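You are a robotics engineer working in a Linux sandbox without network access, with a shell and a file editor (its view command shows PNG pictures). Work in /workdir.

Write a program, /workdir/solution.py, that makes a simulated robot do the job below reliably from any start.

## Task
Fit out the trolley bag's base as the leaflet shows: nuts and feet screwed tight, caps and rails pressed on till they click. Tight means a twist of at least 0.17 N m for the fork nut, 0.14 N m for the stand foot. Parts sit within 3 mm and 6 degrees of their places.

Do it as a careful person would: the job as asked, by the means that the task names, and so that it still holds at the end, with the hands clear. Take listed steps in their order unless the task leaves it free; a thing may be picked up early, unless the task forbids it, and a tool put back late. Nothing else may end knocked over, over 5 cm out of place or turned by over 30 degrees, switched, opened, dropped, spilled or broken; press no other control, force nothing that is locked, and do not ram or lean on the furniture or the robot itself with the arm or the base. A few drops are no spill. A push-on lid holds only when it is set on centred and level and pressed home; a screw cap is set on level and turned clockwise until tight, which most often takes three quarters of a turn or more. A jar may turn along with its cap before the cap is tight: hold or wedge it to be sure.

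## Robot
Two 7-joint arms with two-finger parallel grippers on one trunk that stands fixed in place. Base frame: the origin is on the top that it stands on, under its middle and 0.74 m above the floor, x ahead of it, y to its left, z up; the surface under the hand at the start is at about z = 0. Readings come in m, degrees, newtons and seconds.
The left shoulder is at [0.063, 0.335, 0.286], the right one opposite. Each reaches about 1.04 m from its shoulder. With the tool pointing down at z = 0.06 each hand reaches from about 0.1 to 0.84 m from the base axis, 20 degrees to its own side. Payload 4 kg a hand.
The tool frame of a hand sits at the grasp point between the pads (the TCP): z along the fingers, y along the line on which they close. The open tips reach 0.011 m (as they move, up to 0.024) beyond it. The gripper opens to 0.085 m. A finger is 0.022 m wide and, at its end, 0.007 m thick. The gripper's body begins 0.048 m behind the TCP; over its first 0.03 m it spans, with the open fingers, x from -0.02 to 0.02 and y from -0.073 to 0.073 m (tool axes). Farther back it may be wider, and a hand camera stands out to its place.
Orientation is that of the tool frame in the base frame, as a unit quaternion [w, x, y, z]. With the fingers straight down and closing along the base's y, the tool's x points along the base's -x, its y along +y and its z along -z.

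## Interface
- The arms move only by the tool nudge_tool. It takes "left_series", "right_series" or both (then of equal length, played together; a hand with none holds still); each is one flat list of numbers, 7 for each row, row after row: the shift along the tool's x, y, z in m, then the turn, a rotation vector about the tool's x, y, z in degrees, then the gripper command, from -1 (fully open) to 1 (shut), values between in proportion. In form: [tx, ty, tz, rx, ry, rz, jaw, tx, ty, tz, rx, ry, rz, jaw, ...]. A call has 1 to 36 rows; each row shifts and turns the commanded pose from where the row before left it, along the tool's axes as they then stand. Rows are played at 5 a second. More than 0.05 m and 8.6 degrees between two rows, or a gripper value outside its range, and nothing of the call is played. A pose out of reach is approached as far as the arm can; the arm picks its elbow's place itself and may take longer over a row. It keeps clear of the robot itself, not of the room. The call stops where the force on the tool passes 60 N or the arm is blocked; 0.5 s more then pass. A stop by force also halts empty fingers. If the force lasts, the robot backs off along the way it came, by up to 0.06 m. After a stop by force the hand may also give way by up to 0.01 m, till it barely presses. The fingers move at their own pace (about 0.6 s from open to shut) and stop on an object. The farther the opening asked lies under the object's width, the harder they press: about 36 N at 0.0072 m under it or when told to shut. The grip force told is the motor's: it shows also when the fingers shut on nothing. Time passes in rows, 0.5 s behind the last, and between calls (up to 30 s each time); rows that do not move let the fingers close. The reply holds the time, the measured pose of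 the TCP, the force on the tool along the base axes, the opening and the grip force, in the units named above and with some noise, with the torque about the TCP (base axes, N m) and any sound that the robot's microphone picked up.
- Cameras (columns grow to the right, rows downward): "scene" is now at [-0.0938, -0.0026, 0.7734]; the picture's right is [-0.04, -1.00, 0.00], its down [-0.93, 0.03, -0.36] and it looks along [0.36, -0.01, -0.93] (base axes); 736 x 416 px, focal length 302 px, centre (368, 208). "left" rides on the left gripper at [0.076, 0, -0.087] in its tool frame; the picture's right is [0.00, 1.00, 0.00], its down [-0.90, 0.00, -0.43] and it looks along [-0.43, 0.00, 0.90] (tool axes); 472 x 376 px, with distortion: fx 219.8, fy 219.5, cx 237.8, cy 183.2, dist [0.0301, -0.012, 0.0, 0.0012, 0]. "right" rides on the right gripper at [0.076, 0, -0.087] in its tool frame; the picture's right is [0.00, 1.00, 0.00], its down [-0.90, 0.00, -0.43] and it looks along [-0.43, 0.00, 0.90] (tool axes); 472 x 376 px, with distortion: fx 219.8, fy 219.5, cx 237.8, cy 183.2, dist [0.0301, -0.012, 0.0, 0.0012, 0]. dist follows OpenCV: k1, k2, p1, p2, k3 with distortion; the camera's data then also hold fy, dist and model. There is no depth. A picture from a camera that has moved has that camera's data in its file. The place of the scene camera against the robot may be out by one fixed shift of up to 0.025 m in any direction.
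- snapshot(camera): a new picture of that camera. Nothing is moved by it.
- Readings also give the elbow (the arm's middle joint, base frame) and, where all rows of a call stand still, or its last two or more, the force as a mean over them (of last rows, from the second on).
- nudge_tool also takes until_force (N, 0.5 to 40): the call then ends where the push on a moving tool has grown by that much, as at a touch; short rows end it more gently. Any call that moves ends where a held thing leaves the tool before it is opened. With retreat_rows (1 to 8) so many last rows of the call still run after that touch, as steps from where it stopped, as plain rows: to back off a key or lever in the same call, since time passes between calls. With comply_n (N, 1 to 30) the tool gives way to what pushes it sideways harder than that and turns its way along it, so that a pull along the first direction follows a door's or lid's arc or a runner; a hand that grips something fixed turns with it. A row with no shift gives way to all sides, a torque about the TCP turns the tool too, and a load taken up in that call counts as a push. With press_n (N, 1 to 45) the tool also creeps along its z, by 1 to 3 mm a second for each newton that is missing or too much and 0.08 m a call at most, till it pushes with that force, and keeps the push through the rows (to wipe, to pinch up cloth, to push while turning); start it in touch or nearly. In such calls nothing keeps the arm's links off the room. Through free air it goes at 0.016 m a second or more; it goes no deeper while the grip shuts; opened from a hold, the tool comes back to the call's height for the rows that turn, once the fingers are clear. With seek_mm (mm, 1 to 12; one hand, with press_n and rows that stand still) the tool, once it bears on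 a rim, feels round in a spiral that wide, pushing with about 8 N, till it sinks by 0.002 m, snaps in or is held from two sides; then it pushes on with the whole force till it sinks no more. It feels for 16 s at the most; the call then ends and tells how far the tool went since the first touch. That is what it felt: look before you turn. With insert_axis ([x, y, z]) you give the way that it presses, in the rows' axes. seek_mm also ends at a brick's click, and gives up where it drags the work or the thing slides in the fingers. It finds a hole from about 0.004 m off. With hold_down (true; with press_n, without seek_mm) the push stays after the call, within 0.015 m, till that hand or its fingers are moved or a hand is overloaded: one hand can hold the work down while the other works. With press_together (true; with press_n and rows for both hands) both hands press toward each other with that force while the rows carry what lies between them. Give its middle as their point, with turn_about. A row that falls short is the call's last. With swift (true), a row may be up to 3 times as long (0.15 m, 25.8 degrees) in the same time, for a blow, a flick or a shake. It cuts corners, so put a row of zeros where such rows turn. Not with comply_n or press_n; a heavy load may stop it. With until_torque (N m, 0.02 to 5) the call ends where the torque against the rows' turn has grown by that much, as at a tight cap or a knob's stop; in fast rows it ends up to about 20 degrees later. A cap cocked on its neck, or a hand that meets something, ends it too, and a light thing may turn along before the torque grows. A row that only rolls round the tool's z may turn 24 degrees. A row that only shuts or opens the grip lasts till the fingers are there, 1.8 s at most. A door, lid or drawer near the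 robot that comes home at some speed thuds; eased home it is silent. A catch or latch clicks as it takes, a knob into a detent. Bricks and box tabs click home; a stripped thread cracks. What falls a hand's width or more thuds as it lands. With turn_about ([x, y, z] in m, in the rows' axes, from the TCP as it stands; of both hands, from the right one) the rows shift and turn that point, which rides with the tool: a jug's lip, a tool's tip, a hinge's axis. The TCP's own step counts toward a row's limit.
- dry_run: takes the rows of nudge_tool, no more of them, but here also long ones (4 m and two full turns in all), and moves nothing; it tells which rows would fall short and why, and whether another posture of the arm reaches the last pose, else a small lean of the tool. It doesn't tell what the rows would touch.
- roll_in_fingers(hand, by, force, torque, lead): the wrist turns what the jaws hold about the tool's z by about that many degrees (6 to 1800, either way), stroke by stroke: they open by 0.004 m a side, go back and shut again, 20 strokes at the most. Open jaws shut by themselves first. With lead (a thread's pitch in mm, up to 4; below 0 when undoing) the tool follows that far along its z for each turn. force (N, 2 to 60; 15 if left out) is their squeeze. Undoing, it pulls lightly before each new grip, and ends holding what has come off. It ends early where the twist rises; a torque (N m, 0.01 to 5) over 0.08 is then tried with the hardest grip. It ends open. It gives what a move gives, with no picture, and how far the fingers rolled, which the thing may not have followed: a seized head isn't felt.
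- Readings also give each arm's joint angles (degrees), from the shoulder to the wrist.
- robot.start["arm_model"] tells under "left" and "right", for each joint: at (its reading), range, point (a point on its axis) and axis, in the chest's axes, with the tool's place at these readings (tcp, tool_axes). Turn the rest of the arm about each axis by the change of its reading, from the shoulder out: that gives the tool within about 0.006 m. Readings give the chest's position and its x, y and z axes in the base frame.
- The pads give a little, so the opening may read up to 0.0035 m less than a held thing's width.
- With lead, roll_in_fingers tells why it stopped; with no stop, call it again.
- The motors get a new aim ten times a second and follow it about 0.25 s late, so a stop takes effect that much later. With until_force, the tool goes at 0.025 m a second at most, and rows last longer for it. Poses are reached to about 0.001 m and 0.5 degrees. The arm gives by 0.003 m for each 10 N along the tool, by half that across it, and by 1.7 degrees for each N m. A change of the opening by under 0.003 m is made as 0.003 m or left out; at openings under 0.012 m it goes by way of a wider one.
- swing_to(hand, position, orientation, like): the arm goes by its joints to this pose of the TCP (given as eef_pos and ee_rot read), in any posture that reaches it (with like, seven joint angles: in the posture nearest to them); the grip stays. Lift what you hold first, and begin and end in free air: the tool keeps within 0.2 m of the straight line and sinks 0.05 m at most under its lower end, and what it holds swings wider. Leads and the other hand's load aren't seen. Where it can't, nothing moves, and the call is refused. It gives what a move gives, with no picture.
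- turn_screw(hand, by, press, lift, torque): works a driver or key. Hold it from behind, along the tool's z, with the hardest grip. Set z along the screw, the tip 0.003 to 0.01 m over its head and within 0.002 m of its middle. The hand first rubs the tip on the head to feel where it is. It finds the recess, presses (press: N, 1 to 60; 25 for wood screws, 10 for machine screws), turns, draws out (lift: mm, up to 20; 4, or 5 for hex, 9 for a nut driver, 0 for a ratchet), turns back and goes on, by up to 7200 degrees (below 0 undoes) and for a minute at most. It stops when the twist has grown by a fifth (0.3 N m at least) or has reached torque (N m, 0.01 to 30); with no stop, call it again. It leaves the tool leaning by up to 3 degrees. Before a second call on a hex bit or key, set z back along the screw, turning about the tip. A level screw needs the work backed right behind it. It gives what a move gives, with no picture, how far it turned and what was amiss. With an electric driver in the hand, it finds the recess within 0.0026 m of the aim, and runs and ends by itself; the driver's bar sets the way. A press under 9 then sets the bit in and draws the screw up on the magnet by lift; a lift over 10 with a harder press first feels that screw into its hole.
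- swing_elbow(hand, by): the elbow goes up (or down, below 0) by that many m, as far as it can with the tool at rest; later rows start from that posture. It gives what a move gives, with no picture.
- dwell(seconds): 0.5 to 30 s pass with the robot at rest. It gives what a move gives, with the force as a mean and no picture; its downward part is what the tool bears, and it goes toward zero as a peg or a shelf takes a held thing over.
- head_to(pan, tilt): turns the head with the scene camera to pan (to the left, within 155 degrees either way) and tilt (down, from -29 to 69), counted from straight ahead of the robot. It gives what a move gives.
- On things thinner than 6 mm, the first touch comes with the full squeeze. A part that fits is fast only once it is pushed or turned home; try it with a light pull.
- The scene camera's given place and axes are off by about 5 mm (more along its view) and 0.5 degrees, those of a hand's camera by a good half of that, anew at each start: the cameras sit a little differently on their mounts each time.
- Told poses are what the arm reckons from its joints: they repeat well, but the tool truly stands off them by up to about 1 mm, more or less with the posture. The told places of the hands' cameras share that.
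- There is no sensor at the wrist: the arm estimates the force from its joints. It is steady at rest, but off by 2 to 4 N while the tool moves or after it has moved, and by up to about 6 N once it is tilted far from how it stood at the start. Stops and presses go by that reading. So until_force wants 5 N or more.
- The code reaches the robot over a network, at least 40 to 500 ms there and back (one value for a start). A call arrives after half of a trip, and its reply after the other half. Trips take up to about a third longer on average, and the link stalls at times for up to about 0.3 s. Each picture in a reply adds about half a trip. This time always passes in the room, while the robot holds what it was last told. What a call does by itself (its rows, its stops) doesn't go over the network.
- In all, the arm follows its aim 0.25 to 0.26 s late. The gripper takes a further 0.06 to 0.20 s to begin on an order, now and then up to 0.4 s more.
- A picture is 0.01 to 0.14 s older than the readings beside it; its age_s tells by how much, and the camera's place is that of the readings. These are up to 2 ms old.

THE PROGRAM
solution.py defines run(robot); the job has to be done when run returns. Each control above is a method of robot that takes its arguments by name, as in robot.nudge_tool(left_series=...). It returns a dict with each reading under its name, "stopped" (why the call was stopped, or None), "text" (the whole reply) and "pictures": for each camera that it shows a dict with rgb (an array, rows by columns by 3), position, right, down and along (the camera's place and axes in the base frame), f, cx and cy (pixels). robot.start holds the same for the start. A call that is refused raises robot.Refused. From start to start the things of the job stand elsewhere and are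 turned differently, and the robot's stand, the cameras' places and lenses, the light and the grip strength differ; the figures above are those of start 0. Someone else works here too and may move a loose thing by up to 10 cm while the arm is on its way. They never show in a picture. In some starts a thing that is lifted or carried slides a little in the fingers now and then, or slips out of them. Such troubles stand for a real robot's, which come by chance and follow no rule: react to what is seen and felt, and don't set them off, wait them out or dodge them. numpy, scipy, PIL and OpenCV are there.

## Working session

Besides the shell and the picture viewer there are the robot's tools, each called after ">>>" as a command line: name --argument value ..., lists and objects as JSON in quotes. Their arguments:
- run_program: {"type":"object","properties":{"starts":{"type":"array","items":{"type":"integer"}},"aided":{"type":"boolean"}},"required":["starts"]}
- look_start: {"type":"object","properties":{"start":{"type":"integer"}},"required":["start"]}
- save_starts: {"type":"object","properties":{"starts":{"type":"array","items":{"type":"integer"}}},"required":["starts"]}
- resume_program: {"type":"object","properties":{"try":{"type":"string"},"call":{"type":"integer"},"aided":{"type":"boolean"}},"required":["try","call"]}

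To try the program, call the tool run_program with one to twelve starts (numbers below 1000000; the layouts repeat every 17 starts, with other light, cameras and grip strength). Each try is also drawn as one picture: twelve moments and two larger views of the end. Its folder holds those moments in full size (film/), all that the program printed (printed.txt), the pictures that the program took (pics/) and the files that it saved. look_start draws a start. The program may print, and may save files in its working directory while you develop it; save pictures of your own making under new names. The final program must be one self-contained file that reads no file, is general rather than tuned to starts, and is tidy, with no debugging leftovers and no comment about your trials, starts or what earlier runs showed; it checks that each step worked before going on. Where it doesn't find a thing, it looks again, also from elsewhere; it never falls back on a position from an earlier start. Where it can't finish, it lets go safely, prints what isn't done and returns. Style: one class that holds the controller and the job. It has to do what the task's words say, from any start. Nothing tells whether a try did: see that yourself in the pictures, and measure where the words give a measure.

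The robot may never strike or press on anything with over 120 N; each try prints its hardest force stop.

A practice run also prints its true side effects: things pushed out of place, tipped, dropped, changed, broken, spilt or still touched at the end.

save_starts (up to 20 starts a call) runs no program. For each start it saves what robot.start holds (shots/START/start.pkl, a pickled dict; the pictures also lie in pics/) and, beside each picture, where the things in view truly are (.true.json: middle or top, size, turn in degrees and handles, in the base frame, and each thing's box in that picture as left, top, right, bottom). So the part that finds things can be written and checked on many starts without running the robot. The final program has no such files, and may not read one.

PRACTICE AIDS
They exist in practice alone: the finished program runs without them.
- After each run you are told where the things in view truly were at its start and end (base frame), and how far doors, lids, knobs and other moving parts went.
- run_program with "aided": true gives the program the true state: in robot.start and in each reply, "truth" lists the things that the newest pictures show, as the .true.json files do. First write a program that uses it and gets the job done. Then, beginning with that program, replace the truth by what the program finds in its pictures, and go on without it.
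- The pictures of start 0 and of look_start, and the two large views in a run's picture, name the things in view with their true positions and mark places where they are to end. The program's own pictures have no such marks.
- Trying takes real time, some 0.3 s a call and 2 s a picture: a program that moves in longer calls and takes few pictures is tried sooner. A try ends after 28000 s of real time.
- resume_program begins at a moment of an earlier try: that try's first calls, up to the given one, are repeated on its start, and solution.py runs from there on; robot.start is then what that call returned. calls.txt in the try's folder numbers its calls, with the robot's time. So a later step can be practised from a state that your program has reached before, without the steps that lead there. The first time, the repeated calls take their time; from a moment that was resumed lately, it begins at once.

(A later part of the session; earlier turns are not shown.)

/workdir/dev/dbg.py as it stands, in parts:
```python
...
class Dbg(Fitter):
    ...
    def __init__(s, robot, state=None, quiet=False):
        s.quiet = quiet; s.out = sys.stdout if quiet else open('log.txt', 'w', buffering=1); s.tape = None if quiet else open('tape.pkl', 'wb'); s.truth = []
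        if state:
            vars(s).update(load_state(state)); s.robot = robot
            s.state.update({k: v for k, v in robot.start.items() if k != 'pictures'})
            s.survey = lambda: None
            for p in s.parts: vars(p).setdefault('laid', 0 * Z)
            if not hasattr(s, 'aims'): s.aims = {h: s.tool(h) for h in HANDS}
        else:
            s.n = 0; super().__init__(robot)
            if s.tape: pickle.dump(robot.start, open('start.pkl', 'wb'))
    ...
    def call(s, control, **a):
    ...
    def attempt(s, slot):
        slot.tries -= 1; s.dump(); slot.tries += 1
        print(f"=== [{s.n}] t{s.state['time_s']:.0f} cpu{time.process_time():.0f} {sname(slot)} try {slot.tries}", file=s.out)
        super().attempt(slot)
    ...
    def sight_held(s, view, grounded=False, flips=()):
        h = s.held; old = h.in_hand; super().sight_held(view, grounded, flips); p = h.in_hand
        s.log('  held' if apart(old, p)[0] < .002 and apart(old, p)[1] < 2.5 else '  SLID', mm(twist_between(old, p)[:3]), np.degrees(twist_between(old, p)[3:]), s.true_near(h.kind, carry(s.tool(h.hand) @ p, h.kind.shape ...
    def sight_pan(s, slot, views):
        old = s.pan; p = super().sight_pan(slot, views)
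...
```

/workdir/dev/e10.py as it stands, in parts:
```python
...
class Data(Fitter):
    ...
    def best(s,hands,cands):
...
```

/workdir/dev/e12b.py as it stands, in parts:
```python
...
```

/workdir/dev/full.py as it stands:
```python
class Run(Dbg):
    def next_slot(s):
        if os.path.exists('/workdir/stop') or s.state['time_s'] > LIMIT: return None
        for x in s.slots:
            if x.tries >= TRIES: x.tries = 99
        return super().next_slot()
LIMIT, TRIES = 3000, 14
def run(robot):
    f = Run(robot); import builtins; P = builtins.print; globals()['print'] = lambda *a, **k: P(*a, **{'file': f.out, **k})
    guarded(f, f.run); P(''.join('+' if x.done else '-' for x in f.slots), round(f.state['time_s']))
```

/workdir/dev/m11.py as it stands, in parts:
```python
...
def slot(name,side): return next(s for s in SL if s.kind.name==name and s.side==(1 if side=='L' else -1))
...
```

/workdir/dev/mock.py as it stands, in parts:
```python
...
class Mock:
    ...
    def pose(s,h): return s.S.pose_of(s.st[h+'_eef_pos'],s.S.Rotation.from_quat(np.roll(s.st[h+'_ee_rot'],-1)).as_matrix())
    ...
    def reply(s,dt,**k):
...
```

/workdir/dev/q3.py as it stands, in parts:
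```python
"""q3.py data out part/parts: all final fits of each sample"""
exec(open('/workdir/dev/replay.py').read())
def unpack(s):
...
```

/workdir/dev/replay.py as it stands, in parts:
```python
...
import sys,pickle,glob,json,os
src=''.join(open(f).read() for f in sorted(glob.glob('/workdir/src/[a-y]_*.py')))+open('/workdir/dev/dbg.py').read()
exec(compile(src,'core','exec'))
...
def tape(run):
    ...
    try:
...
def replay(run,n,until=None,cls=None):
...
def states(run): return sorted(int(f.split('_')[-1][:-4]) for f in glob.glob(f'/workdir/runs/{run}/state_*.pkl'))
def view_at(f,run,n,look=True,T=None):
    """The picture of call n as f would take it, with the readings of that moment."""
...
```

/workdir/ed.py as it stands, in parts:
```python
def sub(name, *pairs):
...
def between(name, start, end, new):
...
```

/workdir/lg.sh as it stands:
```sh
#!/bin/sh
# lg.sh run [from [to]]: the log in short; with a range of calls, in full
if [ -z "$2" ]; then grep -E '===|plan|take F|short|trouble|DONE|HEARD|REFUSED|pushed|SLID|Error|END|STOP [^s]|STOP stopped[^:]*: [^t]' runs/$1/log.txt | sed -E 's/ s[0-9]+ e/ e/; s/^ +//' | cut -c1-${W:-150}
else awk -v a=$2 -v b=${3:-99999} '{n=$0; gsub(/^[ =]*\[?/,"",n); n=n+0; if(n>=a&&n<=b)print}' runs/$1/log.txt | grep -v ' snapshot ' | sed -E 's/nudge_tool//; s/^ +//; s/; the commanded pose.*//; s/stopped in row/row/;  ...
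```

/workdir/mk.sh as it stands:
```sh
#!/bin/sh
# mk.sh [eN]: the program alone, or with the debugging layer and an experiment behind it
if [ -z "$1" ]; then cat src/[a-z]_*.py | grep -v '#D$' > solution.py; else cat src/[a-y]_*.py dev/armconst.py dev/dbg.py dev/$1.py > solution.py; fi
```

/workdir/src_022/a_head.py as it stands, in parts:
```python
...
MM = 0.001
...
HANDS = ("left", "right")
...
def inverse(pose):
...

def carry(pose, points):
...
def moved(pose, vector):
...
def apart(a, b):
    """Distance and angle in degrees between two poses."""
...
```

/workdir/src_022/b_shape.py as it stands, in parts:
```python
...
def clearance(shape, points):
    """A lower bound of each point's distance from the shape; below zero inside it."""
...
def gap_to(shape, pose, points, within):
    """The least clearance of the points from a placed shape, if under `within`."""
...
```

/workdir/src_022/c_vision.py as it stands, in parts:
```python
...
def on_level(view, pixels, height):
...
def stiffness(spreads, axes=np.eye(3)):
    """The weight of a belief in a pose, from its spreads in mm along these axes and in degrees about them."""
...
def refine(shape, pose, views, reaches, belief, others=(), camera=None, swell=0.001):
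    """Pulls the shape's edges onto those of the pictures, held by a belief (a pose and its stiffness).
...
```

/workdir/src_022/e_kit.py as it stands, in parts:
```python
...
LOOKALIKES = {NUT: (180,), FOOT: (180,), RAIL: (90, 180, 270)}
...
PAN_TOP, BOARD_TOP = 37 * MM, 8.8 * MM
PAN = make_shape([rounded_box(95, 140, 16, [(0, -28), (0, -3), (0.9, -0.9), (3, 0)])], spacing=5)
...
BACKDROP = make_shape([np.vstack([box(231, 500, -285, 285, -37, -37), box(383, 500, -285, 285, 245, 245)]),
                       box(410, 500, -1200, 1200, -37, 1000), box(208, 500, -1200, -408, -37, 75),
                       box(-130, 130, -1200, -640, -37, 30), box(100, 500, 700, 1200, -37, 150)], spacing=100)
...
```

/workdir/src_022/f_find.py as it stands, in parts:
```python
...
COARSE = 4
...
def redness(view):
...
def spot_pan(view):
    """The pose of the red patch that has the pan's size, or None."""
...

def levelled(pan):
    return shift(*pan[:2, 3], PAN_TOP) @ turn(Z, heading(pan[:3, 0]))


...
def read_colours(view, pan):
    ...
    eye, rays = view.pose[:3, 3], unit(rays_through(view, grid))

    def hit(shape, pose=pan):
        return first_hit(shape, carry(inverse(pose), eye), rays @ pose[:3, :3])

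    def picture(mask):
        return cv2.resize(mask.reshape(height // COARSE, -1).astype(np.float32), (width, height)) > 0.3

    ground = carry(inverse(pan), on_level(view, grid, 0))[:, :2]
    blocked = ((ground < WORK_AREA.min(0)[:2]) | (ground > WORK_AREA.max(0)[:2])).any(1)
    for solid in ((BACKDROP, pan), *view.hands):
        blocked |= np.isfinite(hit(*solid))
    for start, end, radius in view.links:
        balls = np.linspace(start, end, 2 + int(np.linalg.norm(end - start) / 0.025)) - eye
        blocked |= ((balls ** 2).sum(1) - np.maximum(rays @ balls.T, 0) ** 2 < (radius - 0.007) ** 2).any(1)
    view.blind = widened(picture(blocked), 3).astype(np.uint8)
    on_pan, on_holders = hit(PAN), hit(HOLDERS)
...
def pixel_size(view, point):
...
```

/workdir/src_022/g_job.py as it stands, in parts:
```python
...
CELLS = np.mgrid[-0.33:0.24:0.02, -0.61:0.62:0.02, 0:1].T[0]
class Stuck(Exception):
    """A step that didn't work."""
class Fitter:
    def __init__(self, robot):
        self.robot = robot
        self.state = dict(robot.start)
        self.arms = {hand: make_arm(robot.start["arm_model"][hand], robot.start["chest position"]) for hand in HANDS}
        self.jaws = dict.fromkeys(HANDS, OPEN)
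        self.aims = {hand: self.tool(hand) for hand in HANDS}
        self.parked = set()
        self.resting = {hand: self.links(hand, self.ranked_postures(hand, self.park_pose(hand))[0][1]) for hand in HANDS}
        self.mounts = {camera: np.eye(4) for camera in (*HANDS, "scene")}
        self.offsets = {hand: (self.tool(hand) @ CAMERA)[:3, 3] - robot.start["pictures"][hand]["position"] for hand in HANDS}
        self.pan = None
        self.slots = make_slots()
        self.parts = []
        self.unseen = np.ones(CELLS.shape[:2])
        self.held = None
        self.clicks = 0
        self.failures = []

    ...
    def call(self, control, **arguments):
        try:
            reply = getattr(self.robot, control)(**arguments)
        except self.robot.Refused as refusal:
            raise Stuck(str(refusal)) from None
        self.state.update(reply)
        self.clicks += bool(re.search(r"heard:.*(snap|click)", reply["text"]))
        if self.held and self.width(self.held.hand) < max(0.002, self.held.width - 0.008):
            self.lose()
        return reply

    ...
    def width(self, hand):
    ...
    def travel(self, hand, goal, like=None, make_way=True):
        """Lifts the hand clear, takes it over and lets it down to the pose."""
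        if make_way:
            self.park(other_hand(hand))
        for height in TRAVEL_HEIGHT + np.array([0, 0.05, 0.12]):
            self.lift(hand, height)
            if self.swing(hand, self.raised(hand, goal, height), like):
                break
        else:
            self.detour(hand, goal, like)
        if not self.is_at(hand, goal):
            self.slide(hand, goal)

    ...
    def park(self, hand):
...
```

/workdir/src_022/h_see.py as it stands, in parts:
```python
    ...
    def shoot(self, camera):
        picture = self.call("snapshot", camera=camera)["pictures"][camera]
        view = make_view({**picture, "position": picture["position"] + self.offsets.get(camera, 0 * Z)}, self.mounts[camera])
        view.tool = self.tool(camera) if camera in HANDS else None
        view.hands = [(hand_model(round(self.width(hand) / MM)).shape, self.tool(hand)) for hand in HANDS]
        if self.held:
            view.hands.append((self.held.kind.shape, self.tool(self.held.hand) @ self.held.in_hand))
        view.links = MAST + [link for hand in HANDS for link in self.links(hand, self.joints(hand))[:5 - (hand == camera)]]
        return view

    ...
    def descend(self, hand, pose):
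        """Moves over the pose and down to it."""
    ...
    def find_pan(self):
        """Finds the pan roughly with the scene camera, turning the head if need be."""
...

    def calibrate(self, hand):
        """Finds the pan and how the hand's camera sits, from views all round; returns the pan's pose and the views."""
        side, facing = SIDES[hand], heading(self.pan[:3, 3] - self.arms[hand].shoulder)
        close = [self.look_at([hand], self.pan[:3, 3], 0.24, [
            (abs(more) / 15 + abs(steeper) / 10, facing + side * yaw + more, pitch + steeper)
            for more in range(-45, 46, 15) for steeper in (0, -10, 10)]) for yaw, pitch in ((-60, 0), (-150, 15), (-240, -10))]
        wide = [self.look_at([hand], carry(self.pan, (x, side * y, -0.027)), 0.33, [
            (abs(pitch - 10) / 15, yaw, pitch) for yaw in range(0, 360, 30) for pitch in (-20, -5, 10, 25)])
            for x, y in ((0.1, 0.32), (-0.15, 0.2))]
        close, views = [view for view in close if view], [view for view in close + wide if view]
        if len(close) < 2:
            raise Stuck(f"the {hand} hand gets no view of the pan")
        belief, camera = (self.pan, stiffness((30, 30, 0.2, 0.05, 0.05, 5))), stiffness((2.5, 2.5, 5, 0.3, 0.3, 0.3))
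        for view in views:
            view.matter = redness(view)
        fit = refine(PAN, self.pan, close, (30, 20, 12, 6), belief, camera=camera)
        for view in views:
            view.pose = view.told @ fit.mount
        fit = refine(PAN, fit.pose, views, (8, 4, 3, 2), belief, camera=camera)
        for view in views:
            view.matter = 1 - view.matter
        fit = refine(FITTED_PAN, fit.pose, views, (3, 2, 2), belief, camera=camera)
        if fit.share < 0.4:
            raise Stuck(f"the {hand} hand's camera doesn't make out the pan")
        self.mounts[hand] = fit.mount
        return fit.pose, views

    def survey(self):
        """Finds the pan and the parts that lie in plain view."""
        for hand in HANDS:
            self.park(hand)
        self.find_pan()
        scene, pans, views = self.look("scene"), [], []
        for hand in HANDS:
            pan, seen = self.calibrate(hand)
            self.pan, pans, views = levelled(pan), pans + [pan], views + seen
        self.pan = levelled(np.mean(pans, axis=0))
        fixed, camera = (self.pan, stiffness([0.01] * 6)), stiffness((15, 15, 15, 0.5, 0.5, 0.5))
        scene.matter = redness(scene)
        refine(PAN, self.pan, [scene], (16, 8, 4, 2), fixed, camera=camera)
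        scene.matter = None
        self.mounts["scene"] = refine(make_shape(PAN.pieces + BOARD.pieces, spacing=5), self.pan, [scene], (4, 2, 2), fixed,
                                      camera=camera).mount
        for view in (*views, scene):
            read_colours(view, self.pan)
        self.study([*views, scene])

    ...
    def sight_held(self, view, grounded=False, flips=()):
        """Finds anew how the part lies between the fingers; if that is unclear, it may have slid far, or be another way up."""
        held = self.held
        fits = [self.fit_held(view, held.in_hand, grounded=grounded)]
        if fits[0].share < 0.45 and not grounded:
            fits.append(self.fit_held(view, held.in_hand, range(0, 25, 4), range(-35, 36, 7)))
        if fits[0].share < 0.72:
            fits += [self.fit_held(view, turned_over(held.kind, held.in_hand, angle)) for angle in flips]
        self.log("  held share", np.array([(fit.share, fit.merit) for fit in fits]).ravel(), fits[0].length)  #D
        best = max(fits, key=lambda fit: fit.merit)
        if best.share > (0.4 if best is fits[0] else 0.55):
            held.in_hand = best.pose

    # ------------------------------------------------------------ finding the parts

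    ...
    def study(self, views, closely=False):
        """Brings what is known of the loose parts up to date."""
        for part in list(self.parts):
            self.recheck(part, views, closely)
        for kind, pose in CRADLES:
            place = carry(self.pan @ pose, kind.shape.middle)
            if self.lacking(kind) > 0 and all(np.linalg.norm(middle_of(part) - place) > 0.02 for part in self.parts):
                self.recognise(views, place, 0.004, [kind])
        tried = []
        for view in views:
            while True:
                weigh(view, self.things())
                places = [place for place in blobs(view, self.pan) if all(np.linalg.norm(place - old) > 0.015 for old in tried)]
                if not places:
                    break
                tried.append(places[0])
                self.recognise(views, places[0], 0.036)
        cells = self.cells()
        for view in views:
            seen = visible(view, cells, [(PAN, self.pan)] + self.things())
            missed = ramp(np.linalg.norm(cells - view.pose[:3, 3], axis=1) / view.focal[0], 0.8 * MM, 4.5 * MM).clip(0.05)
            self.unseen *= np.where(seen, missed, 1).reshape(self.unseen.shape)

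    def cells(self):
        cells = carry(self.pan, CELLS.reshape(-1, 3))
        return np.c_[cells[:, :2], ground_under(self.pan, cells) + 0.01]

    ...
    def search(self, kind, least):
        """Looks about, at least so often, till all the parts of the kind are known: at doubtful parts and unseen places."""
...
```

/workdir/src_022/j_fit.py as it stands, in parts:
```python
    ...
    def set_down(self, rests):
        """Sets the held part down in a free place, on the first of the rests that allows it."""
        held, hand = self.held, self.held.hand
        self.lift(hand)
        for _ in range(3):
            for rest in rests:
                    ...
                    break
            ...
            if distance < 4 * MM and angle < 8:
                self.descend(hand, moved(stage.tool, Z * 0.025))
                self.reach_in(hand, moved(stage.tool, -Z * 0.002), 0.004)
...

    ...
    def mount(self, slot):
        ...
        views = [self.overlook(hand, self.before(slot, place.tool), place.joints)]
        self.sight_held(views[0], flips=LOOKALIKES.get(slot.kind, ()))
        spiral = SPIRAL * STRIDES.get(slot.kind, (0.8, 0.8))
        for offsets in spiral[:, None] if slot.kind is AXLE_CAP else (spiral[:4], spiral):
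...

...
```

```bash
cd /workdir && cat runs/02[012]*/log.txt | grep -o 'STOP .*' | sed -E 's/[0-9]+(\.[0-9]+)?/N/g' | cut -c1-150 | sort | uniq -c | sort -rn | head -20; grep -c 'STOP.*\(blocked\|passed\|limit\)' runs/02[012]*/log.txt | grep -v ':0'; cat runs/02[12]*/log.txt | grep -o 'REFUSED .*' | sed -E 's/[0-9]+(\.[0-9]+)?/N/g' | cut -c1-200 | sort | uniq -c | sort -rn | head; W=200 ./lg.sh 022_start46 240 317
```

```text
    460 STOP stopped in row N (left hand): touch; the commanded pose now lies on the row's line, as far along as the tool got
    231 STOP stopped in row N (right hand): touch; the commanded pose now lies on the row's line, as far along as the tool got
     90 STOP the twist at the wrist rose to the torque asked for // fingers rolled: N
     12 STOP stopped (left hand): the force on the tool passed its limit at N N (the readings are from after the stop); the commanded pose is now the measured
      7 STOP stopped in row N (right hand): the held thing left the tool; the commanded pose is now the measured one
      5 STOP the grip shut on nothing // fingers rolled: N
      5 STOP stopped in row N (left hand): the held thing left the tool; the commanded pose is now the measured one
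      5 STOP stopped (left hand): the arm was blocked (hand on something outside); the commanded pose is now the measured one
      4 STOP stopped in row N (left hand): the arm was blocked (hand on something outside); the commanded pose is now the measured one
      4 STOP stopped (left hand): the held thing left the tool; the commanded pose is now the measured one
      3 STOP stopped (right hand): the held thing left the tool; the commanded pose is now the measured one
      1 STOP stopped in row N (left hand): the force on the tool passed its limit at N N (the readings are from after the stop); the commanded pose is now the
      1 STOP stopped in row N (left hand): the arm was blocked; the commanded pose is now the measured one
      1 STOP stopped (left hand): the arm was blocked (forearm on something outside); the commanded pose is now the measured one
runs/022_start42/log.txt:24
     63 REFUSED swing_to it found no way there; nothing moved
240 t860   l[273.   34.9  72.6] l0 y-180 w15.6 F[-2  0  0] H[ 4.8 -0.1 -9.1]t84
241 t862  {'until_force': 6} l[272.9  34.3  61. ] l0 y-180 w15.6 F[0 0 1] H[ 4.2 -0.2 -8.7]t84 STOP row 8: touch
[242]   held share [0.62 0.6 ] 131.4816
[242]   held [ 1.2 -0.   0. ] [-0.   -0.12  0.03] true-est [ 0.2 -3.   6.2] yaw135.0 tilt84
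243 t865   l[273.2  34.8 149.7] l0 y-180 w15.6 F[ 0 -1  0] H[ 3.5  0.2 -6.4]t84
[243]   pan share 0.7459 176.2136
[243]   pan [239.9  69.8  36.7] [0.02 0.02 0.03]
244 t867   l[ 301.5 -126.1  148.9] l0 y-180 w15.6 F[ 2 -1  0] H[ 3.6 -0.5 -6.2]t84
245 t868   l[ 301.3 -125.4   88.1] l0 y-180 w15.6 F[-1 -2  1] H[ 3.3 -0.7 -6. ]t84
[246]   pan share 0.7427 281.9071
[246]   pan [239.3  69.7  37.1] [-0.01 -0.01  0.33]
[246] aim [302.04 -69.17  88.2 ]
247 t870   l[ 302.2 -122.2   88.2] l0 y-180 w15.6 F[ 0 -3  1] H[ 3.4  0.2 -7. ]t84
248 t872  {'until_force': 6} l[ 301.7 -114.3   88.6] l0 y-180 w15.6 F[ 0 -1 -1] H[ 3.3 -0.2 -6.7]t85 STOP row 6: touch
[248] short 0.0451
249 t873   l[ 302.5 -122.    87.5] l0 y-180 w15.6 F[-1 -1 -1] H[ 3.6 -0.6 -6.8]t85
250 t874   l[ 302.3 -122.    87.7] l0 y-179 w15.6 F[-2 -1 -1] H[ 3.6  0.2 -6.6]t85
251 t876  {'until_force': 6} l[ 302.2 -114.1   87.5] l0 y-180 w15.6 F[ 0 -1  1] H[ 3.5  0.2 -6.8]t85 STOP row 6: touch
[251] short 0.0449
252 t877   l[ 302.8 -121.5   87. ] l0 y-180 w15.6 F[1 0 1] H[ 3.2 -0.3 -6.1]t84
253 t878   l[ 302.9 -122.3   89.6] l0 y-180 w15.6 F[-1  0  0] H[ 3.4 -0.1 -6.5]t84
254 t880  {'until_force': 6} l[ 302.  -113.9   89.9] l0 y180 w15.6 F[ 1 -3  1] H[ 3.7  0.1 -6.4]t85 STOP row 6: touch
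[254] short 0.0447
255 t881   l[ 302.7 -122.    90.1] l0 y-180 w15.6 F[-2  0  1] H[ 2.7 -0.5 -6. ]t84
256 t882   l[ 301.8 -122.8   86.7] l0 y-180 w15.6 F[ 0 -2  0] H[ 2.9 -0.4 -6.4]t84
257 t884  {'until_force': 6} l[ 301.5 -114.    87.7] l0 y-180 w15.6 F[ 1 -3 -1] H[ 3.7 -0.7 -6.4]t84 STOP row 6: touch
[257] short 0.0448
258 t885   l[ 301.7 -122.3   86.4] l0 y-180 w15.6 F[ 1 -1 -1] H[ 3.4 -0.5 -6.7]t84
259 t887   l[ 301.4 -121.8  149.3] l0 y-180 w15.6 F[ 0 -1  0] H[ 2.9 -0.8 -6.8]t84
[259]   pan share 0.7419 283.8070
[259]   pan [239.3  69.7  37.1] [-0.01 -0.    0.34]
260 t889   l[272.6  34.8 149.4] l0 y-180 w15.6 F[-1 -3 -1] H[ 3.5 -0.6 -6.8]t84
261 t891   l[272.4  35.5  71.3] l0 y-180 w15.6 F[-1  0  2] H[ 3.2 -0.8 -5.8]t84
262 t893  {'until_force': 6} l[272.9  35.2  61. ] l0 y-180 w15.6 F[-1 -1  2] H[ 2.9 -0.3 -6.1]t84 STOP row 8: touch
[263]   held share [0.57 0.56] 132.0751
[263]   held [0.6 0.  0. ] [-0.   -0.11  0.03] true-est [ 0.3 -2.3  6.1] yaw136.0 tilt84
264 t896   l[272.2  35.3 150.1] l0 y-180 w15.6 F[ 1 -2 -1] H[ 2.4  0.  -6. ]t84
[264]   pan share 0.7473 283.8034
[264]   pan [239.3  69.7  37.1] [-0.01 -0.    0.32]
265 t898   l[ 302.2 -125.2  149.4] l0 y-180 w15.6 F[1 0 1] H[ 2.8  0.1 -5.8]t85
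266 t900   l[ 302.8 -124.7   87.7] l0 y-180 w15.6 F[ 1 -2 -1] H[ 2.3 -0.4 -6.5]t85
[267]   pan share 0.6618 282.6243
[267]   pan [239.6  69.5  37.3] [-0.01  0.03  0.1 ]
[267] aim [301.82 -68.96  88.19]
268 t902   l[ 302.3 -122.1   88.3] l0 y-180 w15.6 F[ 1 -2  1] H[ 2.9  0.1 -5.9]t85
269 t904  {'until_force': 6} l[ 301.8 -113.5   88.6] l0 y180 w15.6 F[ 0 -2  0] H[ 2.5 -0.1 -6.7]t85 STOP row 6: touch
[269] short 0.0445
270 t905   l[ 301.8 -122.3   88.6] l0 y180 w15.6 F[-1  0  0] H[ 2.7 -0.1 -6.7]t85
271 t906   l[ 302.2 -122.6   88.2] l0 y-180 w15.6 F[ 0 -1  0] H[ 2.4  0.2 -6. ]t85
272 t908  {'until_force': 6} l[ 302.8 -113.4   88.3] l1 y-180 w15.6 F[-2 -2 -1] H[ 2.6 -0.2 -6. ]t85 STOP row 6: touch
[272] short 0.0444
273 t909   l[ 301.8 -121.7   87.5] l1 y-180 w15.6 F[ 0 -1 -1] H[ 2.3 -0.2 -5.8]t85
274 t910   l[ 301.8 -121.9   89.8] l0 y-180 w15.6 F[ 0 -2  0] H[ 2.2 -0.2 -6.3]t84
275 t912  {'until_force': 6} l[ 301.6 -113.6   90.1] l1 y180 w15.6 F[ 0 -3 -1] H[ 2.4 -0.2 -6.2]t85 STOP row 6: touch
[275] short 0.0446
276 t913   l[ 302.1 -121.6   89.9] l0 y-180 w15.6 F[ 1 -1 -1] H[ 2.5 -0.  -6.2]t84
277 t914   l[ 301.  -122.1   86.4] l0 y-180 w15.6 F[ 0 -1 -1] H[ 3.  -0.1 -6.7]t84
278 t916  {'until_force': 6} l[ 301.5 -113.6   86.8] l0 y-180 w15.6 F[-2 -2  0] H[ 2.4 -0.5 -6.4]t85 STOP row 6: touch
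[278] short 0.0446
279 t917   l[ 301.5 -121.4   86.2] l0 y-180 w15.6 F[1 0 2] H[ 2.6 -0.5 -6. ]t85
280 t918   l[ 303.4 -122.1   88.4] l0 y-180 w15.6 F[ 0 -1  0] H[ 2.9 -0.6 -6.8]t85
281 t920  {'until_force': 6} l[ 302.8 -113.6   89.3] l0 y180 w15.6 F[ 0 -2  0] H[ 2.4 -0.1 -5.9]t85 STOP row 6: touch
[281] short 0.0446
282 t921   l[ 302.9 -121.6   87.7] l0 y-180 w15.6 F[0 0 0] H[ 2.5 -0.2 -6.3]t84
283 t922   l[ 301.2 -121.9   89.2] l0 y-180 w15.6 F[ 1 -1  1] H[ 2.2  0.1 -6.9]t84
284 t924  {'until_force': 6} l[ 300.3 -113.5   89.1] l1 y-180 w15.6 F[ 0 -3  0] H[ 2.5 -0.7 -6.2]t85 STOP row 6: touch
[284] short 0.0445
285 t925   l[ 300.9 -122.1   89.6] l0 y-180 w15.6 F[-1 -1  1] H[ 3.  -0.2 -6.4]t84
286 t926   l[ 302.  -122.4   85.4] l0 y-180 w15.6 F[ 0 -2  1] H[ 2.7 -0.1 -5.6]t84
287 t928  {'until_force': 6} l[ 302.  -113.1   86. ] l0 y-180 w15.6 F[0 0 0] H[ 2.9  0.1 -6.2]t85 STOP row 6: touch
[287] short 0.0441
288 t929   l[ 302.3 -122.3   85.2] l0 y-180 w15.6 F[0 0 2] H[ 2.7 -0.6 -6. ]t85
289 t930   l[ 302.2 -121.9   91.2] l0 y-180 w15.6 F[ 0 -1 -3] H[ 2.1 -0.7 -6. ]t85
290 t932  {'until_force': 6} l[ 302.4 -113.    90.9] l1 y180 w15.6 F[-1 -2  1] H[ 3.  -0.4 -6.4]t85 STOP row 6: touch
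[290] short 0.0440
291 t933   l[ 302.3 -122.    90.7] l0 y-180 w15.6 F[-2  0  0] H[ 2.1 -0.8 -6.3]t84
292 t934   l[ 300.6 -121.9   87. ] l0 y-180 w15.6 F[ 2 -1 -1] H[ 2.2 -0.5 -6.1]t84
293 t936  {'until_force': 6} l[ 300.7 -113.2   87.2] l0 y-180 w15.6 F[-1 -1  1] H[ 2.8 -0.4 -6. ]t85 STOP row 6: touch
[293] short 0.0442
294 t937   l[ 300.2 -122.6   87. ] l0 y-180 w15.6 F[0 0 1] H[ 2.4  0.1 -6.2]t85
295 t938   l[ 303.4 -121.5   87.2] l1 y-180 w15.6 F[-2  1  2] H[ 2.5 -0.7 -6.1]t85
296 t940  {'until_force': 6} l[ 304.1 -113.2   86.9] l1 y-180 w15.6 F[ 0 -1  0] H[ 2.8  0.2 -6.4]t85 STOP row 6: touch
[296] short 0.0442
297 t941   l[ 302.7 -122.3   86.6] l0 y-180 w15.6 F[-2  0  1] H[ 2.7 -0.3 -5.6]t85
298 t942   l[ 301.  -122.    91.2] l0 y-180 w15.6 F[ 2  1 -1] H[ 3.  0. -6.]t85
299 t944  {'until_force': 6} l[ 301.3 -113.3   91.1] l0 y-180 w15.6 F[ 1 -3  0] H[ 2.7 -0.7 -6.1]t85 STOP row 6: touch
[299] short 0.0443
300 t945   l[ 301.7 -121.7   90.9] l0 y-180 w15.6 F[ 1 -1  0] H[ 2.3 -0.3 -6.3]t85
301 t946   l[ 301.9 -121.9   84.8] l0 y-180 w15.6 F[0 0 2] H[ 2.1 -0.1 -6.4]t85
302 t948  {'until_force': 6} l[ 301.5 -113.3   84.7] l0 y-180 w15.6 F[-2 -1  0] H[ 2.7 -0.5 -6.5]t85 STOP row 6: touch
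[302] short 0.0443
303 t949   l[ 301.2 -121.9   84.3] l0 y-180 w15.6 F[-1  1  1] H[ 2.1  0.2 -6.9]t85
[303] trouble the axle pin doesn't go into its place
304 t950   l[ 301.2 -121.8  149.3] l0 y-180 w15.6 F[-1 -2 -2] H[ 2.2  0.1 -5.9]t85
305 t952 swing_to  l[ 260.4 -174.4  148.9] l0 y-180 w15.6 F[ 0  0 -1] dq10 off1 H[ 2.6  0.4 -6.3]t85
[306]   held share [0.69 0.68] 131.6486
[306]   held [-0.   0.  -0.7] [-0.   -0.08  0.07] true-est [ 0.6 -2.6  6.5] yaw139.0 tilt85
307 t953   l[ 260.3 -174.4  149.3] l0 y-180 w15.6 F[ 0 -1 -2] H[ 2.7  0.4 -6.1]t85
308 t955   l[ 260.  -174.    58.3] l0 y-180 w15.6 F[0 0 0] H[ 3.1  0.1 -6.1]t85
309 t958  {'until_force': 6} l[ 259.8 -174.3   33.3] l0 y-180 w15.6 F[ 0 -2  4] H[ 2.8 -0.2 -5.1]t85 STOP row 6: touch
310 t959   l[ 259.8 -174.3   33.2] l0 y-180 w32.0 F[-1 -2  3]
311 t961   l[ 259.8 -174.6   88.9] l0 y-180 w32.0 F[ 0 -2  1]
312 t962   l[ 259.8 -174.3   88.5] l0 y-180 w40.0 F[ 0 -2  1]
313 t964   l[ 259.2 -173.7  142.5] l0 y-180 w40.0 F[ 1  0 -2]
=== [313] t964 cpu78 axle pin R try 2
[313] plan left axle pin[ 260 -145   16]z-0.00 s0 e1.00 ginf cost7.3 lean0 w16 open32 rest None
314 t965   l[ 259.5 -174.3  147.6] l0 y-180 w40.0 F[ 0 -1 -2]
315 t966   l[ 259.5 -174.2  147.1] l0 y-180 w49.9 F[ 0 -2 -2]
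316 t967 swing_to  l[ 210.3 -176.8  146.5] l0 y-180 w49.9 F[-1 -2  0] dq5 off3
[317]   - axle pin[ 260 -145   16]z-0.00 s0 e1.00 ginf
[317]   + axle pin[ 267 -146   15]z-0.09 s484 e0.67 g1.1 true-est [-0.9  1.2  0.2] yaw-173.0 tilt95
[317] again left axle pin[ 267 -146   15]z-0.09 s484 e0.67 g1.1 cost10.0 lean5 w16 open32 rest None
```

```bash
cd /workdir && cat ed.py && grep -n "read_colours\|find_pan\|BACKDROP\|\.cells()" dev/*.py src/*.py | cut -c1-150
```

```text
def sub(name, *pairs):
    import glob
    p = glob.glob(f'/workdir/src/{name}_*.py')[0] if len(name) == 1 else '/workdir/' + name
    s = open(p).read()
    for a, b in zip(pairs[::2], pairs[1::2]):
        assert s.count(a) == 1, (name, s.count(a), a)
        s = s.replace(a, b)
    open(p, 'w').write(s)
def between(name, start, end, new):
    import glob
    p = glob.glob(f'/workdir/src/{name}_*.py')[0] if len(name) == 1 else '/workdir/' + name
    s = open(p).read(); assert s.count(start) == 1, (s.count(start), start)
    i = s.index(start); j = s.index(end, i + len(start)) if end else len(s)
    open(p, 'w').write(s[:i] + new + s[j:])
dev/q3.py:6:        v=Bag(**d); v.image=cv2.imdecode(v.image,-1).astype(np.float32); v.hands=[(hand_model(w).shape,t) for w,t in v.hands]; read_colour
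dev/top.py:6:    for shape,pose in f.obstacles()+[(BACKDROP,f.pan)]+list(extra):
dev/top.py:8:        col={id(PAN):(200,70,80),id(BOARD):(170,140,100),id(HOLDERS):(210,190,150),id(STUDS):(255,255,255),id(BACKDROP):(90,90,140)}.get(
dev/v1.py:24:        refine(make_shape(PAN.pieces+BOARD.pieces,spacing=5),f.pan,[v],(4,2,2),fx,camera=c); read_colours(v,f.pan)
src/e_kit.py:86:BACKDROP = make_shape([np.vstack([box(231, 500, -285, 285, -37, -37), box(383, 500, -285, 285, 245, 245)]),
src/f_find.py:59:def read_colours(view, pan):
src/f_find.py:73:    for solid in ((BACKDROP, pan), *view.hands):
src/g_job.py:153:            return 1 if self.pan is None else gap_to(BACKDROP, self.pan, points, least + ROOMY) - least
src/h_see.py:15:        read_colours(view, self.pan)
src/h_see.py:68:    def find_pan(self):
src/h_see.py:111:        self.find_pan()
src/h_see.py:124:            read_colours(view, self.pan)
src/h_see.py:138:            self.find_pan()
src/h_see.py:261:        cells = self.cells()
src/h_see.py:273:        distance = np.linalg.norm((self.cells() - place)[:, :2], axis=1).reshape(self.unseen.shape)
src/h_see.py:290:            cells = self.cells()
src/i_plan.py:141:        points, obstacles, options = carry(part.pose, part.kind.skin), self.obstacles(part) + [(BACKDROP, self.pan)], []
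```

```bash
cd /workdir && python3 - <<'EOF'
from ed import *
sub('f', '''def levelled(pan):''', '''def has_moved(pan, view):
    """Whether the view shows the pan's red beside where the pan is thought to be."""
    pixels = np.argwhere((redness(view) * (view.blind == 0))[::COARSE, ::COARSE])[:, ::-1] * COARSE
    if not len(pixels):
        return False
    gaps = np.min([clearance(PAN, carry(inverse(pan), on_level(view, pixels, height)))
                   for height in np.linspace(BOARD_TOP, PAN_TOP, 8)], axis=0)
    return ((gaps > 0.005) & (gaps < 0.11)).sum() * (COARSE * pixel_size(view, pan[:3, 3])) ** 2 > 500 * MM ** 2


def levelled(pan):''',
'def read_colours(view, pan):', 'def read_colours(view, pan, room):',
'ground = carry(inverse(pan), on_level(view, grid, 0))[:, :2]', 'ground = carry(inverse(room), on_level(view, grid, 0))[:, :2]',
'((BACKDROP, pan), *view.hands)', '((BACKDROP, room), *view.hands)')
sub('g', '''        self.pan = None
''', '''        self.pan = self.room = None
''', '''        self.clicks = 0
''', '''        self.clicks = self.bumps = 0
''', '''        if self.held and self.width(self.held.hand) <''', '''        self.bumps += bool(re.search("passed its limit|was blocked", reply["stopped"] or ""))
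        if self.held and self.width(self.held.hand) <''',
'return 1 if self.pan is None else gap_to(BACKDROP, self.pan,', 'return 1 if self.room is None else gap_to(BACKDROP, self.room,',
'''        """Lifts the hand clear, takes it over and lets it down to the pose."""''',
'''        """Lifts the hand clear, takes it over and lets it down to the pose. A load goes higher, in case it hangs askew."""''',
'''TRAVEL_HEIGHT + np.array([0, 0.05, 0.12]):''', '''TRAVEL_HEIGHT + np.array([0.03, 0.07, 0, 0.12] if self.held else [0, 0.05, 0.12]):''')
between('h', '    def find_pan(self):', '    def calibrate(', '''    def find_pan(self):
        """Finds the pan roughly with the scene camera, with the arms out of the way and turning the head if need be."""
        for hand in HANDS:
            self.park(hand)
        pan, tilt = self.state["head pan, tilt"]
        for turned in (0, 20, -20):
            if turned:
                self.call("head_to", pan=pan + turned, tilt=tilt)
            view = self.shoot("scene")
            pose, view.matter = spot_pan(view), redness(view)
            if pose is not None:
                return levelled(refine(PAN, pose, [view], (6, 3, 2), (pose, stiffness((10, 10, 0.2, 0.05, 0.05, 3)))).pose)
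        raise Stuck("the pan is not in sight")

    def lose_pan(self):
        """Breaks off the step and finds the pan anew. If it has moved, so have the parts on its board."""
        pan = self.find_pan()
        distance, angle = apart(pan, self.pan)
        if distance > 0.005 or angle > 2:
            self.pan, self.parts = pan, []
            self.unseen[:] = 1
        raise Stuck("the pan isn't where it was")

''')
sub('h', 'read_colours(view, self.pan)\n        return view', 'read_colours(view, self.pan, self.room)\n        return view',
'''        for hand in HANDS:
            self.park(hand)
        self.find_pan()
        scene,''', '''        self.pan = self.room = self.find_pan()
        scene,''',
'self.pan = levelled(np.mean(pans, axis=0))', 'self.pan = self.room = levelled(np.mean(pans, axis=0))',
'            read_colours(view, self.pan)\n', '            read_colours(view, self.pan, self.room)\n',
'''            self.find_pan()
            raise Stuck("the pan isn't where it was")
''', '''            self.lose_pan()
''',
'''        for part in list(self.parts):
            self.recheck''', '''        if has_moved(self.pan, views[-1]):
            self.lose_pan()
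        for part in list(self.parts):
            self.recheck''',
'cells = carry(self.pan, CELLS.reshape(-1, 3))', 'cells = carry(self.room, CELLS.reshape(-1, 3))',
'''        """Finds anew how the part lies between the fingers; if that is unclear, it may have slid far, or be another way up."""''',
'''        """Finds anew how the part lies between the fingers; returns whether it is made out at all.

        If it doesn't show plainly where it was, it may have slid far, or be another way up.
        """''',
'''            held.in_hand = best.pose
''', '''            held.in_hand = best.pose
        return best.share > 0.27
''')
sub('i', '[(BACKDROP, self.pan)]', '[(BACKDROP, self.room)]')
sub('j', 'self.descend(hand, moved(stage.tool, Z * 0.025))', 'self.descend(hand, moved(stage.tool, Z * 0.04))',
'''        self.sight_held(views[0], flips=LOOKALIKES.get(slot.kind, ()))
''', '''        if not self.sight_held(views[0], flips=LOOKALIKES.get(slot.kind, ())):
            raise Stuck(f"the {slot.kind.name} isn't made out between the fingers")
''',
'''                slot.tries += 1
''', '''                if self.bumps >= 3:
                    raise Stuck("the arms keep meeting something that the cameras don't show")
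                slot.tries += 1
''')
sub('dev/dbg.py', "super().sight_held(view, grounded, flips); p = h.in_hand", "ok = super().sight_held(view, grounded, flips); p = h.in_hand",
"h.kind.shape.middle)))\n    def sight_pan", "h.kind.shape.middle))); return ok\n    def sight_pan",
"            for p in s.parts: vars(p)", "            vars(s).setdefault('room', s.pan); vars(s).setdefault('bumps', 0)\n            for p in s.parts: vars(p)")
sub('dev/q3.py','read_colours(v,','(lambda v,p: read_colours(v,p,p))(v,') if 'read_colours(v,' in open('dev/q3.py').read() else None
EOF
sed -n 6p dev/q3.py | cut -c100-300; cat bench.sh; cat dev/armconst.py | cut -c1-200 | head; ls dev
cat > dev/stray.py <<'EOF'
import sys
exec(open('/workdir/dev/replay.py').read())
Dbg.note=lambda *a:None
for run in sys.argv[1:]:
    T=tape(run); S=states(run); res=[]; n=0
    for a,b in zip(S,S[1:]+[10**6]):
        f=replay(run,a); f.robot=None
        for e in T:
            if e[1]=='snapshot' and a<e[0]<=b:
                v=view_at(f,run,e[0],T=T); n+=1
                if has_moved(f.pan,v): res.append(e[0])
        if '022_start42' in run and a>395: break
    print(run,n,res,flush=True)
EOF
export OMP_NUM_THREADS=1 OPENBLAS_NUM_THREADS=1; ls runs | grep '^02[01]' | tr '\n' ' '
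```

```text
ape,t) for w,t in v.hands]; (lambda v,p: read_colours(v,p,p))(v,s['pan']); V.append(v)
#!/bin/sh
export OMP_NUM_THREADS=1 OPENBLAS_NUM_THREADS=1
D=${D:-data/a.pkl,data/b.pkl}
python3 dev/q3.py $D data/f0.pkl 0/2 $1 & python3 dev/q3.py $D data/f1.pkl 1/2 $1; wait; python3 dev/q4.py $2 | tr -d "'"
ARM0={'arm_model': {'left': {'at': [28.46, 41.58, -15.16, 50.87, 10.01, 88.57, 139.86], 'range': [[-175.0, 175.0], [-126.0, 126.0], [-175.0, 175.0], [2.0, 145.0], [-175.0, 175.0], [-117.0, 117.0], [-1
armconst.py
base.py
cam.py
dbg.py
e1.py
e10.py
e11.py
e12.py
e12a.py
e12b.py
e2.py
e3.py
e4.py
e5.py
e6.py
e7.py
e8.py
e9.py
full.py
k1.py
lab.py
m1.py
m10.py
m11.py
m12.py
m13.py
m14.py
m15.py
m16.py
m17.py
m2.py
m3.py
m4.py
m5.py
m6.py
m7.py
m8.py
m9.py
mkviews.py
mock.py
n1.py
n2.py
n3.py
n4.py
np0.py
np1.py
np2.py
p1.py
p2.py
p3.py
p4.py
pall.sh
pp.py
q1.py
q2.py
q3.py
q4.py
q5.py
q6.py
q7.py
r1.py
r2.py
r3.py
r4.py
r5.py
r6.py
replay.py
s1.py
s2.py
s3.py
stray.py
t1.py
t2.py
top.py
tort.py
v1.py
v10.py
v2.py
v3.py
v4.py
v5.py
v6.py
v7.py
v8.py
v9.py
vis.py
020_start18 020_start20 020_start21 020_start25 020_start26 020_start27 020_start28 020_start29 020_start30 020_start31 020_start32 020_start33 021_start10 021_start12 021_start13 021_start16 021_start2 021_start20 021_start3 021_start30 021_start33 021_start5 021_start6 021_start8 
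```

```bash
cd /workdir && export OMP_NUM_THREADS=1 OPENBLAS_NUM_THREADS=1; ls runs | grep '^01[6-9]' | tr '\n' ' '; echo
(python3 dev/stray.py 022_start42 022_start37 022_start47 020_start18 020_start26 020_start31 > /tmp/s1 2>&1 &  python3 dev/stray.py 022_start49 022_start45 022_start40 $(ls runs | grep '^01[89]_start\(0\|7\|17\)$') > /tmp/s2 2>&1; wait); tail -n 8 /tmp/s1 /tmp/s2
```

```text
016_start0 016_start1 016_start10 016_start14 016_start16 016_start2 016_start3 016_start5 016_start6 016_start7 016_start8 016_start9 017_start0 018_start0 018_start1 018_start2 018_start3 018_start5 018_start6 019_start0 019_start1 019_start10 019_start14 019_start2 019_start3 019_start5 019_start6 019_start7 019_start9 
==> /tmp/s1 <==
022_start42 91 [386, 390, 406, 407, 409, 417, 420]
022_start37 106 []
022_start47 121 []
020_start18 99 []
020_start26 95 []
020_start31 127 []

==> /tmp/s2 <==
022_start49 103 []
022_start45 111 []
022_start40 108 []
018_start0 0 []
019_start0 130 []
019_start7 127 []
```

```bash
cd /workdir && tail -n 12 dev/r5.py dev/r6.py dev/tort.py dev/e12b.py | cut -c1-220; cat runs/022_start42/calls.txt | sed -n '380,392p' | cut -c1-100; grep -n "REFUSED" runs/022_start42/log.txt | head -3
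```

```text
==> dev/r5.py <==
exec(open('/workdir/dev/replay.py').read())
for run in ('016_start3','016_start7','016_start9'):
    st={}
    for n,nm,k,r in tape(run):
        if isinstance(r,str):
            h=k['hand']; print(run[-7:],n,h,'from',mm(st[h+'_eef_pos']),np.round(st[h+'_joint angles']),'to',mm(k['position']),np.round(k['like']),'other',mm(st[other_hand(h)+'_eef_pos']))
        else: st.update(r)

==> dev/r6.py <==
        if not m: C[o['what'],'ok']+=1; continue
        why=re.sub(r'\d','',m[2])[:30]; C[o['what'],why,int(m[1])==1]+=1
        if 'other arm' not in m[2] or int(m[1])==1: continue
        k=int(m[1])-1; P=o['poses']; dirn=unit(P[0][:3,3]-P[1][:3,3]); T=moved(P[k],dirn*float(m[3])); h=o['hand']
        body=carry(T,hand_model(round(o['op']/MM)).body); fing=carry(T,hand_model(round(o['op']/MM)).fingers); pts=np.vstack([body,fing])
        caps={'other':f.links(other_hand(h),o['qo']),'own':f.links(h,o['q'])[:1],'mast':MAST}[o['what']]
        g=[(along_segment(a,b,pts)-r) for a,b,r in caps]; i=int(np.argmin([x.min() for x in g])); p=pts[g[i].argmin()]
        rows.append((o['what'],g[i].min()*1000,i,p[2]*1000,carry(inverse(T),p)*1000,lean_of(T),heading(p-caps[0][0])*SIDES[h],float(m[4])))
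for k,v in sorted(C.items(),key=str): print(k,v)
for w in ('other',):
    R=sorted([r for r in rows if r[0]==w],key=lambda r:r[3]); print(w,len(R))
    for r in R[::max(1,len(R)//25)]: print(f'  gap{r[1]:5.0f} cap{r[2]} z{r[3]:4.0f} pt{r[4].round().astype(int)} l{r[5]:.0f} az{r[6]:.0f} a{r[7]}')

==> dev/tort.py <==
        rest = [FORK, WHEEL, PIN, AXLE_CAP, FOOT, HANDLE, HANDLE_CAP]; s.rng.shuffle(rest)
        for kind in [RAIL, NUT] + rest:
            slot = next(x for x in s.slots if x.kind is kind); s.drops = 2 if kind in (RAIL, NUT) else 1; s.spare = None; s.t0 = s.state['time_s']
            while s.drops >= 0:
                if os.path.exists('/workdir/stop') or s.state['time_s'] > LIMIT: return
                slot.tries += 1
                if slot.tries > 8: s.log('GAVE UP', sname(slot)); s.score.append(99); break
                try: s.attempt(slot)
                except Stuck as t: s.log('trouble', t); s.make_safe()
LIMIT = 1400
def run(robot):
    f = Tort(robot); guarded(f, f.job); print(f.score)

==> dev/e12b.py <==
for m in range(3):
    r=R[R[:,2]==m]
    for row,(cx,cy,sc) in enumerate(((3,4,130),(5,6,70))):
        o=np.array([200+400*m,200+400*row])
        for t in (-2,-1,0,1,2):
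            if abs(t*sc)<200:
                cv2.line(img,(o[0]-190,o[1]+t*sc),(o[0]+190,o[1]+t*sc),(200,200,200),1); cv2.line(img,(o[0]+t*sc,o[1]-190),(o[0]+t*sc,o[1]+190),(200,200,200),1)
        for x in r:
            c=(0,170,0) if x[7]<5.5 else (0,180,255) if x[7]<8 else (0,0,220)
            cv2.circle(img,(int(o[0]+x[cx]*sc),int(o[1]-x[cy]*sc)),5,c,-1)
cv2.imwrite('v/a.png',img)
print(np.histogram(R[:,7],np.arange(0,15))[0])
380 1297.6 s snapshot
381 1299.6 s nudge_tool
382 1301.5 s nudge_tool
383 1303.9 s nudge_tool
384 1305.2 s nudge_tool
385 1307.0 s nudge_tool
386 1307.5 s snapshot
387 1311.6 s nudge_tool
388 1313.2 s nudge_tool
389 1316.4 s swing_to
390 1316.8 s snapshot
391 1322.2 s nudge_tool
392 1327.7 s swing_to
```

```bash
cd /workdir && cat > res.sh <<'EOF'
#!/bin/sh
# res.sh RUN N: a debug build that goes on from that run's state N
sed "s|f = Run(robot)|f = Run(robot, '/workdir/runs/$1/state_$2.pkl')|" dev/full.py > dev/res.py; ./mk.sh res
EOF
chmod +x res.sh; ./res.sh 022_start42 385; tail -3 solution.py
```

```text
def run(robot):
    f = Run(robot, '/workdir/runs/022_start42/state_385.pkl'); import builtins; P = builtins.print; globals()['print'] = lambda *a, **k: P(*a, **{'file': f.out, **k})
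    guarded(f, f.run); P(''.join('+' if x.done else '-' for x in f.slots), round(f.state['time_s']))
```

>>> resume_program --try "022_start42" --call 385 --aided true

```text
start 42: the program ran to its end; ended at 2022 s after 278 calls; force stops 0; side effects: none; picture: runs/023_start42/film.png
truly, at the start (base frame, m): grab handle middle [0.377, -0.271, 0.025], turned 97.0 degrees; wheel fork middle [0.437, 0.355, 0.033], turned -90.0 degrees; trolley wheel middle [0.455, 0.285, 0.037], turned -61.0 degrees; axle pin middle [0.32, 0.408, 0.027], turned -180.0 degrees; wheel fork middle [0.458, -0.118, 0.033], turned -90.0 degrees; trolley wheel middle [0.455, -0.045, 0.037], turned -62.0 degrees; axle pin middle [0.32, -0.168, 0.027], turned 0.0 degrees; fork nut middle [0.151, 0.299, 0.008], turned 98.0 degrees; axle cap middle [0.267, 0.43, 0.026], turned 180.0 degrees; skid rail middle [0.395, 0.487, 0.018], turned 133.0 degrees; stand foot middle [0.132, 0.373, 0.016], turned -90.0 degrees; handle cap middle [0.231, 0.512, 0.008], turned 175.0 degrees; fork nut middle [0.134, -0.212, 0.008], turned 150.0 degrees; axle cap middle [0.267, -0.19, 0.026], turned 0.0 degrees; skid rail middle [0.44, 0.415, 0.018], turned -90.0 degrees; stand foot middle [0.252, -0.075, 0.04], turned 130.0 degrees
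truly, at the end (base frame, m): grab handle middle [0.226, 0.102, 0.054], turned -89.0 degrees; wheel fork middle [0.332, -0.005, 0.061], turned -89.0 degrees; trolley wheel middle [0.352, 0.212, 0.072], turned 1.0 degrees; wheel fork middle [0.33, 0.211, 0.061], turned -89.0 degrees; trolley wheel middle [0.355, -0.004, 0.072], turned -179.0 degrees; fork nut middle [0.299, -0.005, 0.051], turned 16.0 degrees; axle cap middle [0.353, 0.184, 0.072], turned 1.0 degrees; skid rail middle [0.325, 0.061, 0.046], turned 91.0 degrees; stand foot middle [0.227, -0.006, 0.068], turned 153.0 degrees; handle cap middle [0.226, 0.054, 0.05], turned 148.0 degrees; fork nut middle [0.297, 0.211, 0.051], turned 172.0 degrees; axle cap middle [0.354, 0.023, 0.072], turned 1.0 degrees; skid rail middle [0.325, 0.145, 0.046], turned -90.0 degrees; stand foot middle [0.225, 0.21, 0.068], turned 150.0 degrees; handle cap middle [0.226, 0.15, 0.05], turned 146.0 degrees; lining middle [0.129, -0.606, 0.015], its own corners [[0.091, -0.636, 0.001], [0.041, -0.569, 0.001], [0.091, -0.567, 0.028], [0.211, -0.681, 0.001]], 31% lying open
+++++++++++++++++ 2021
```

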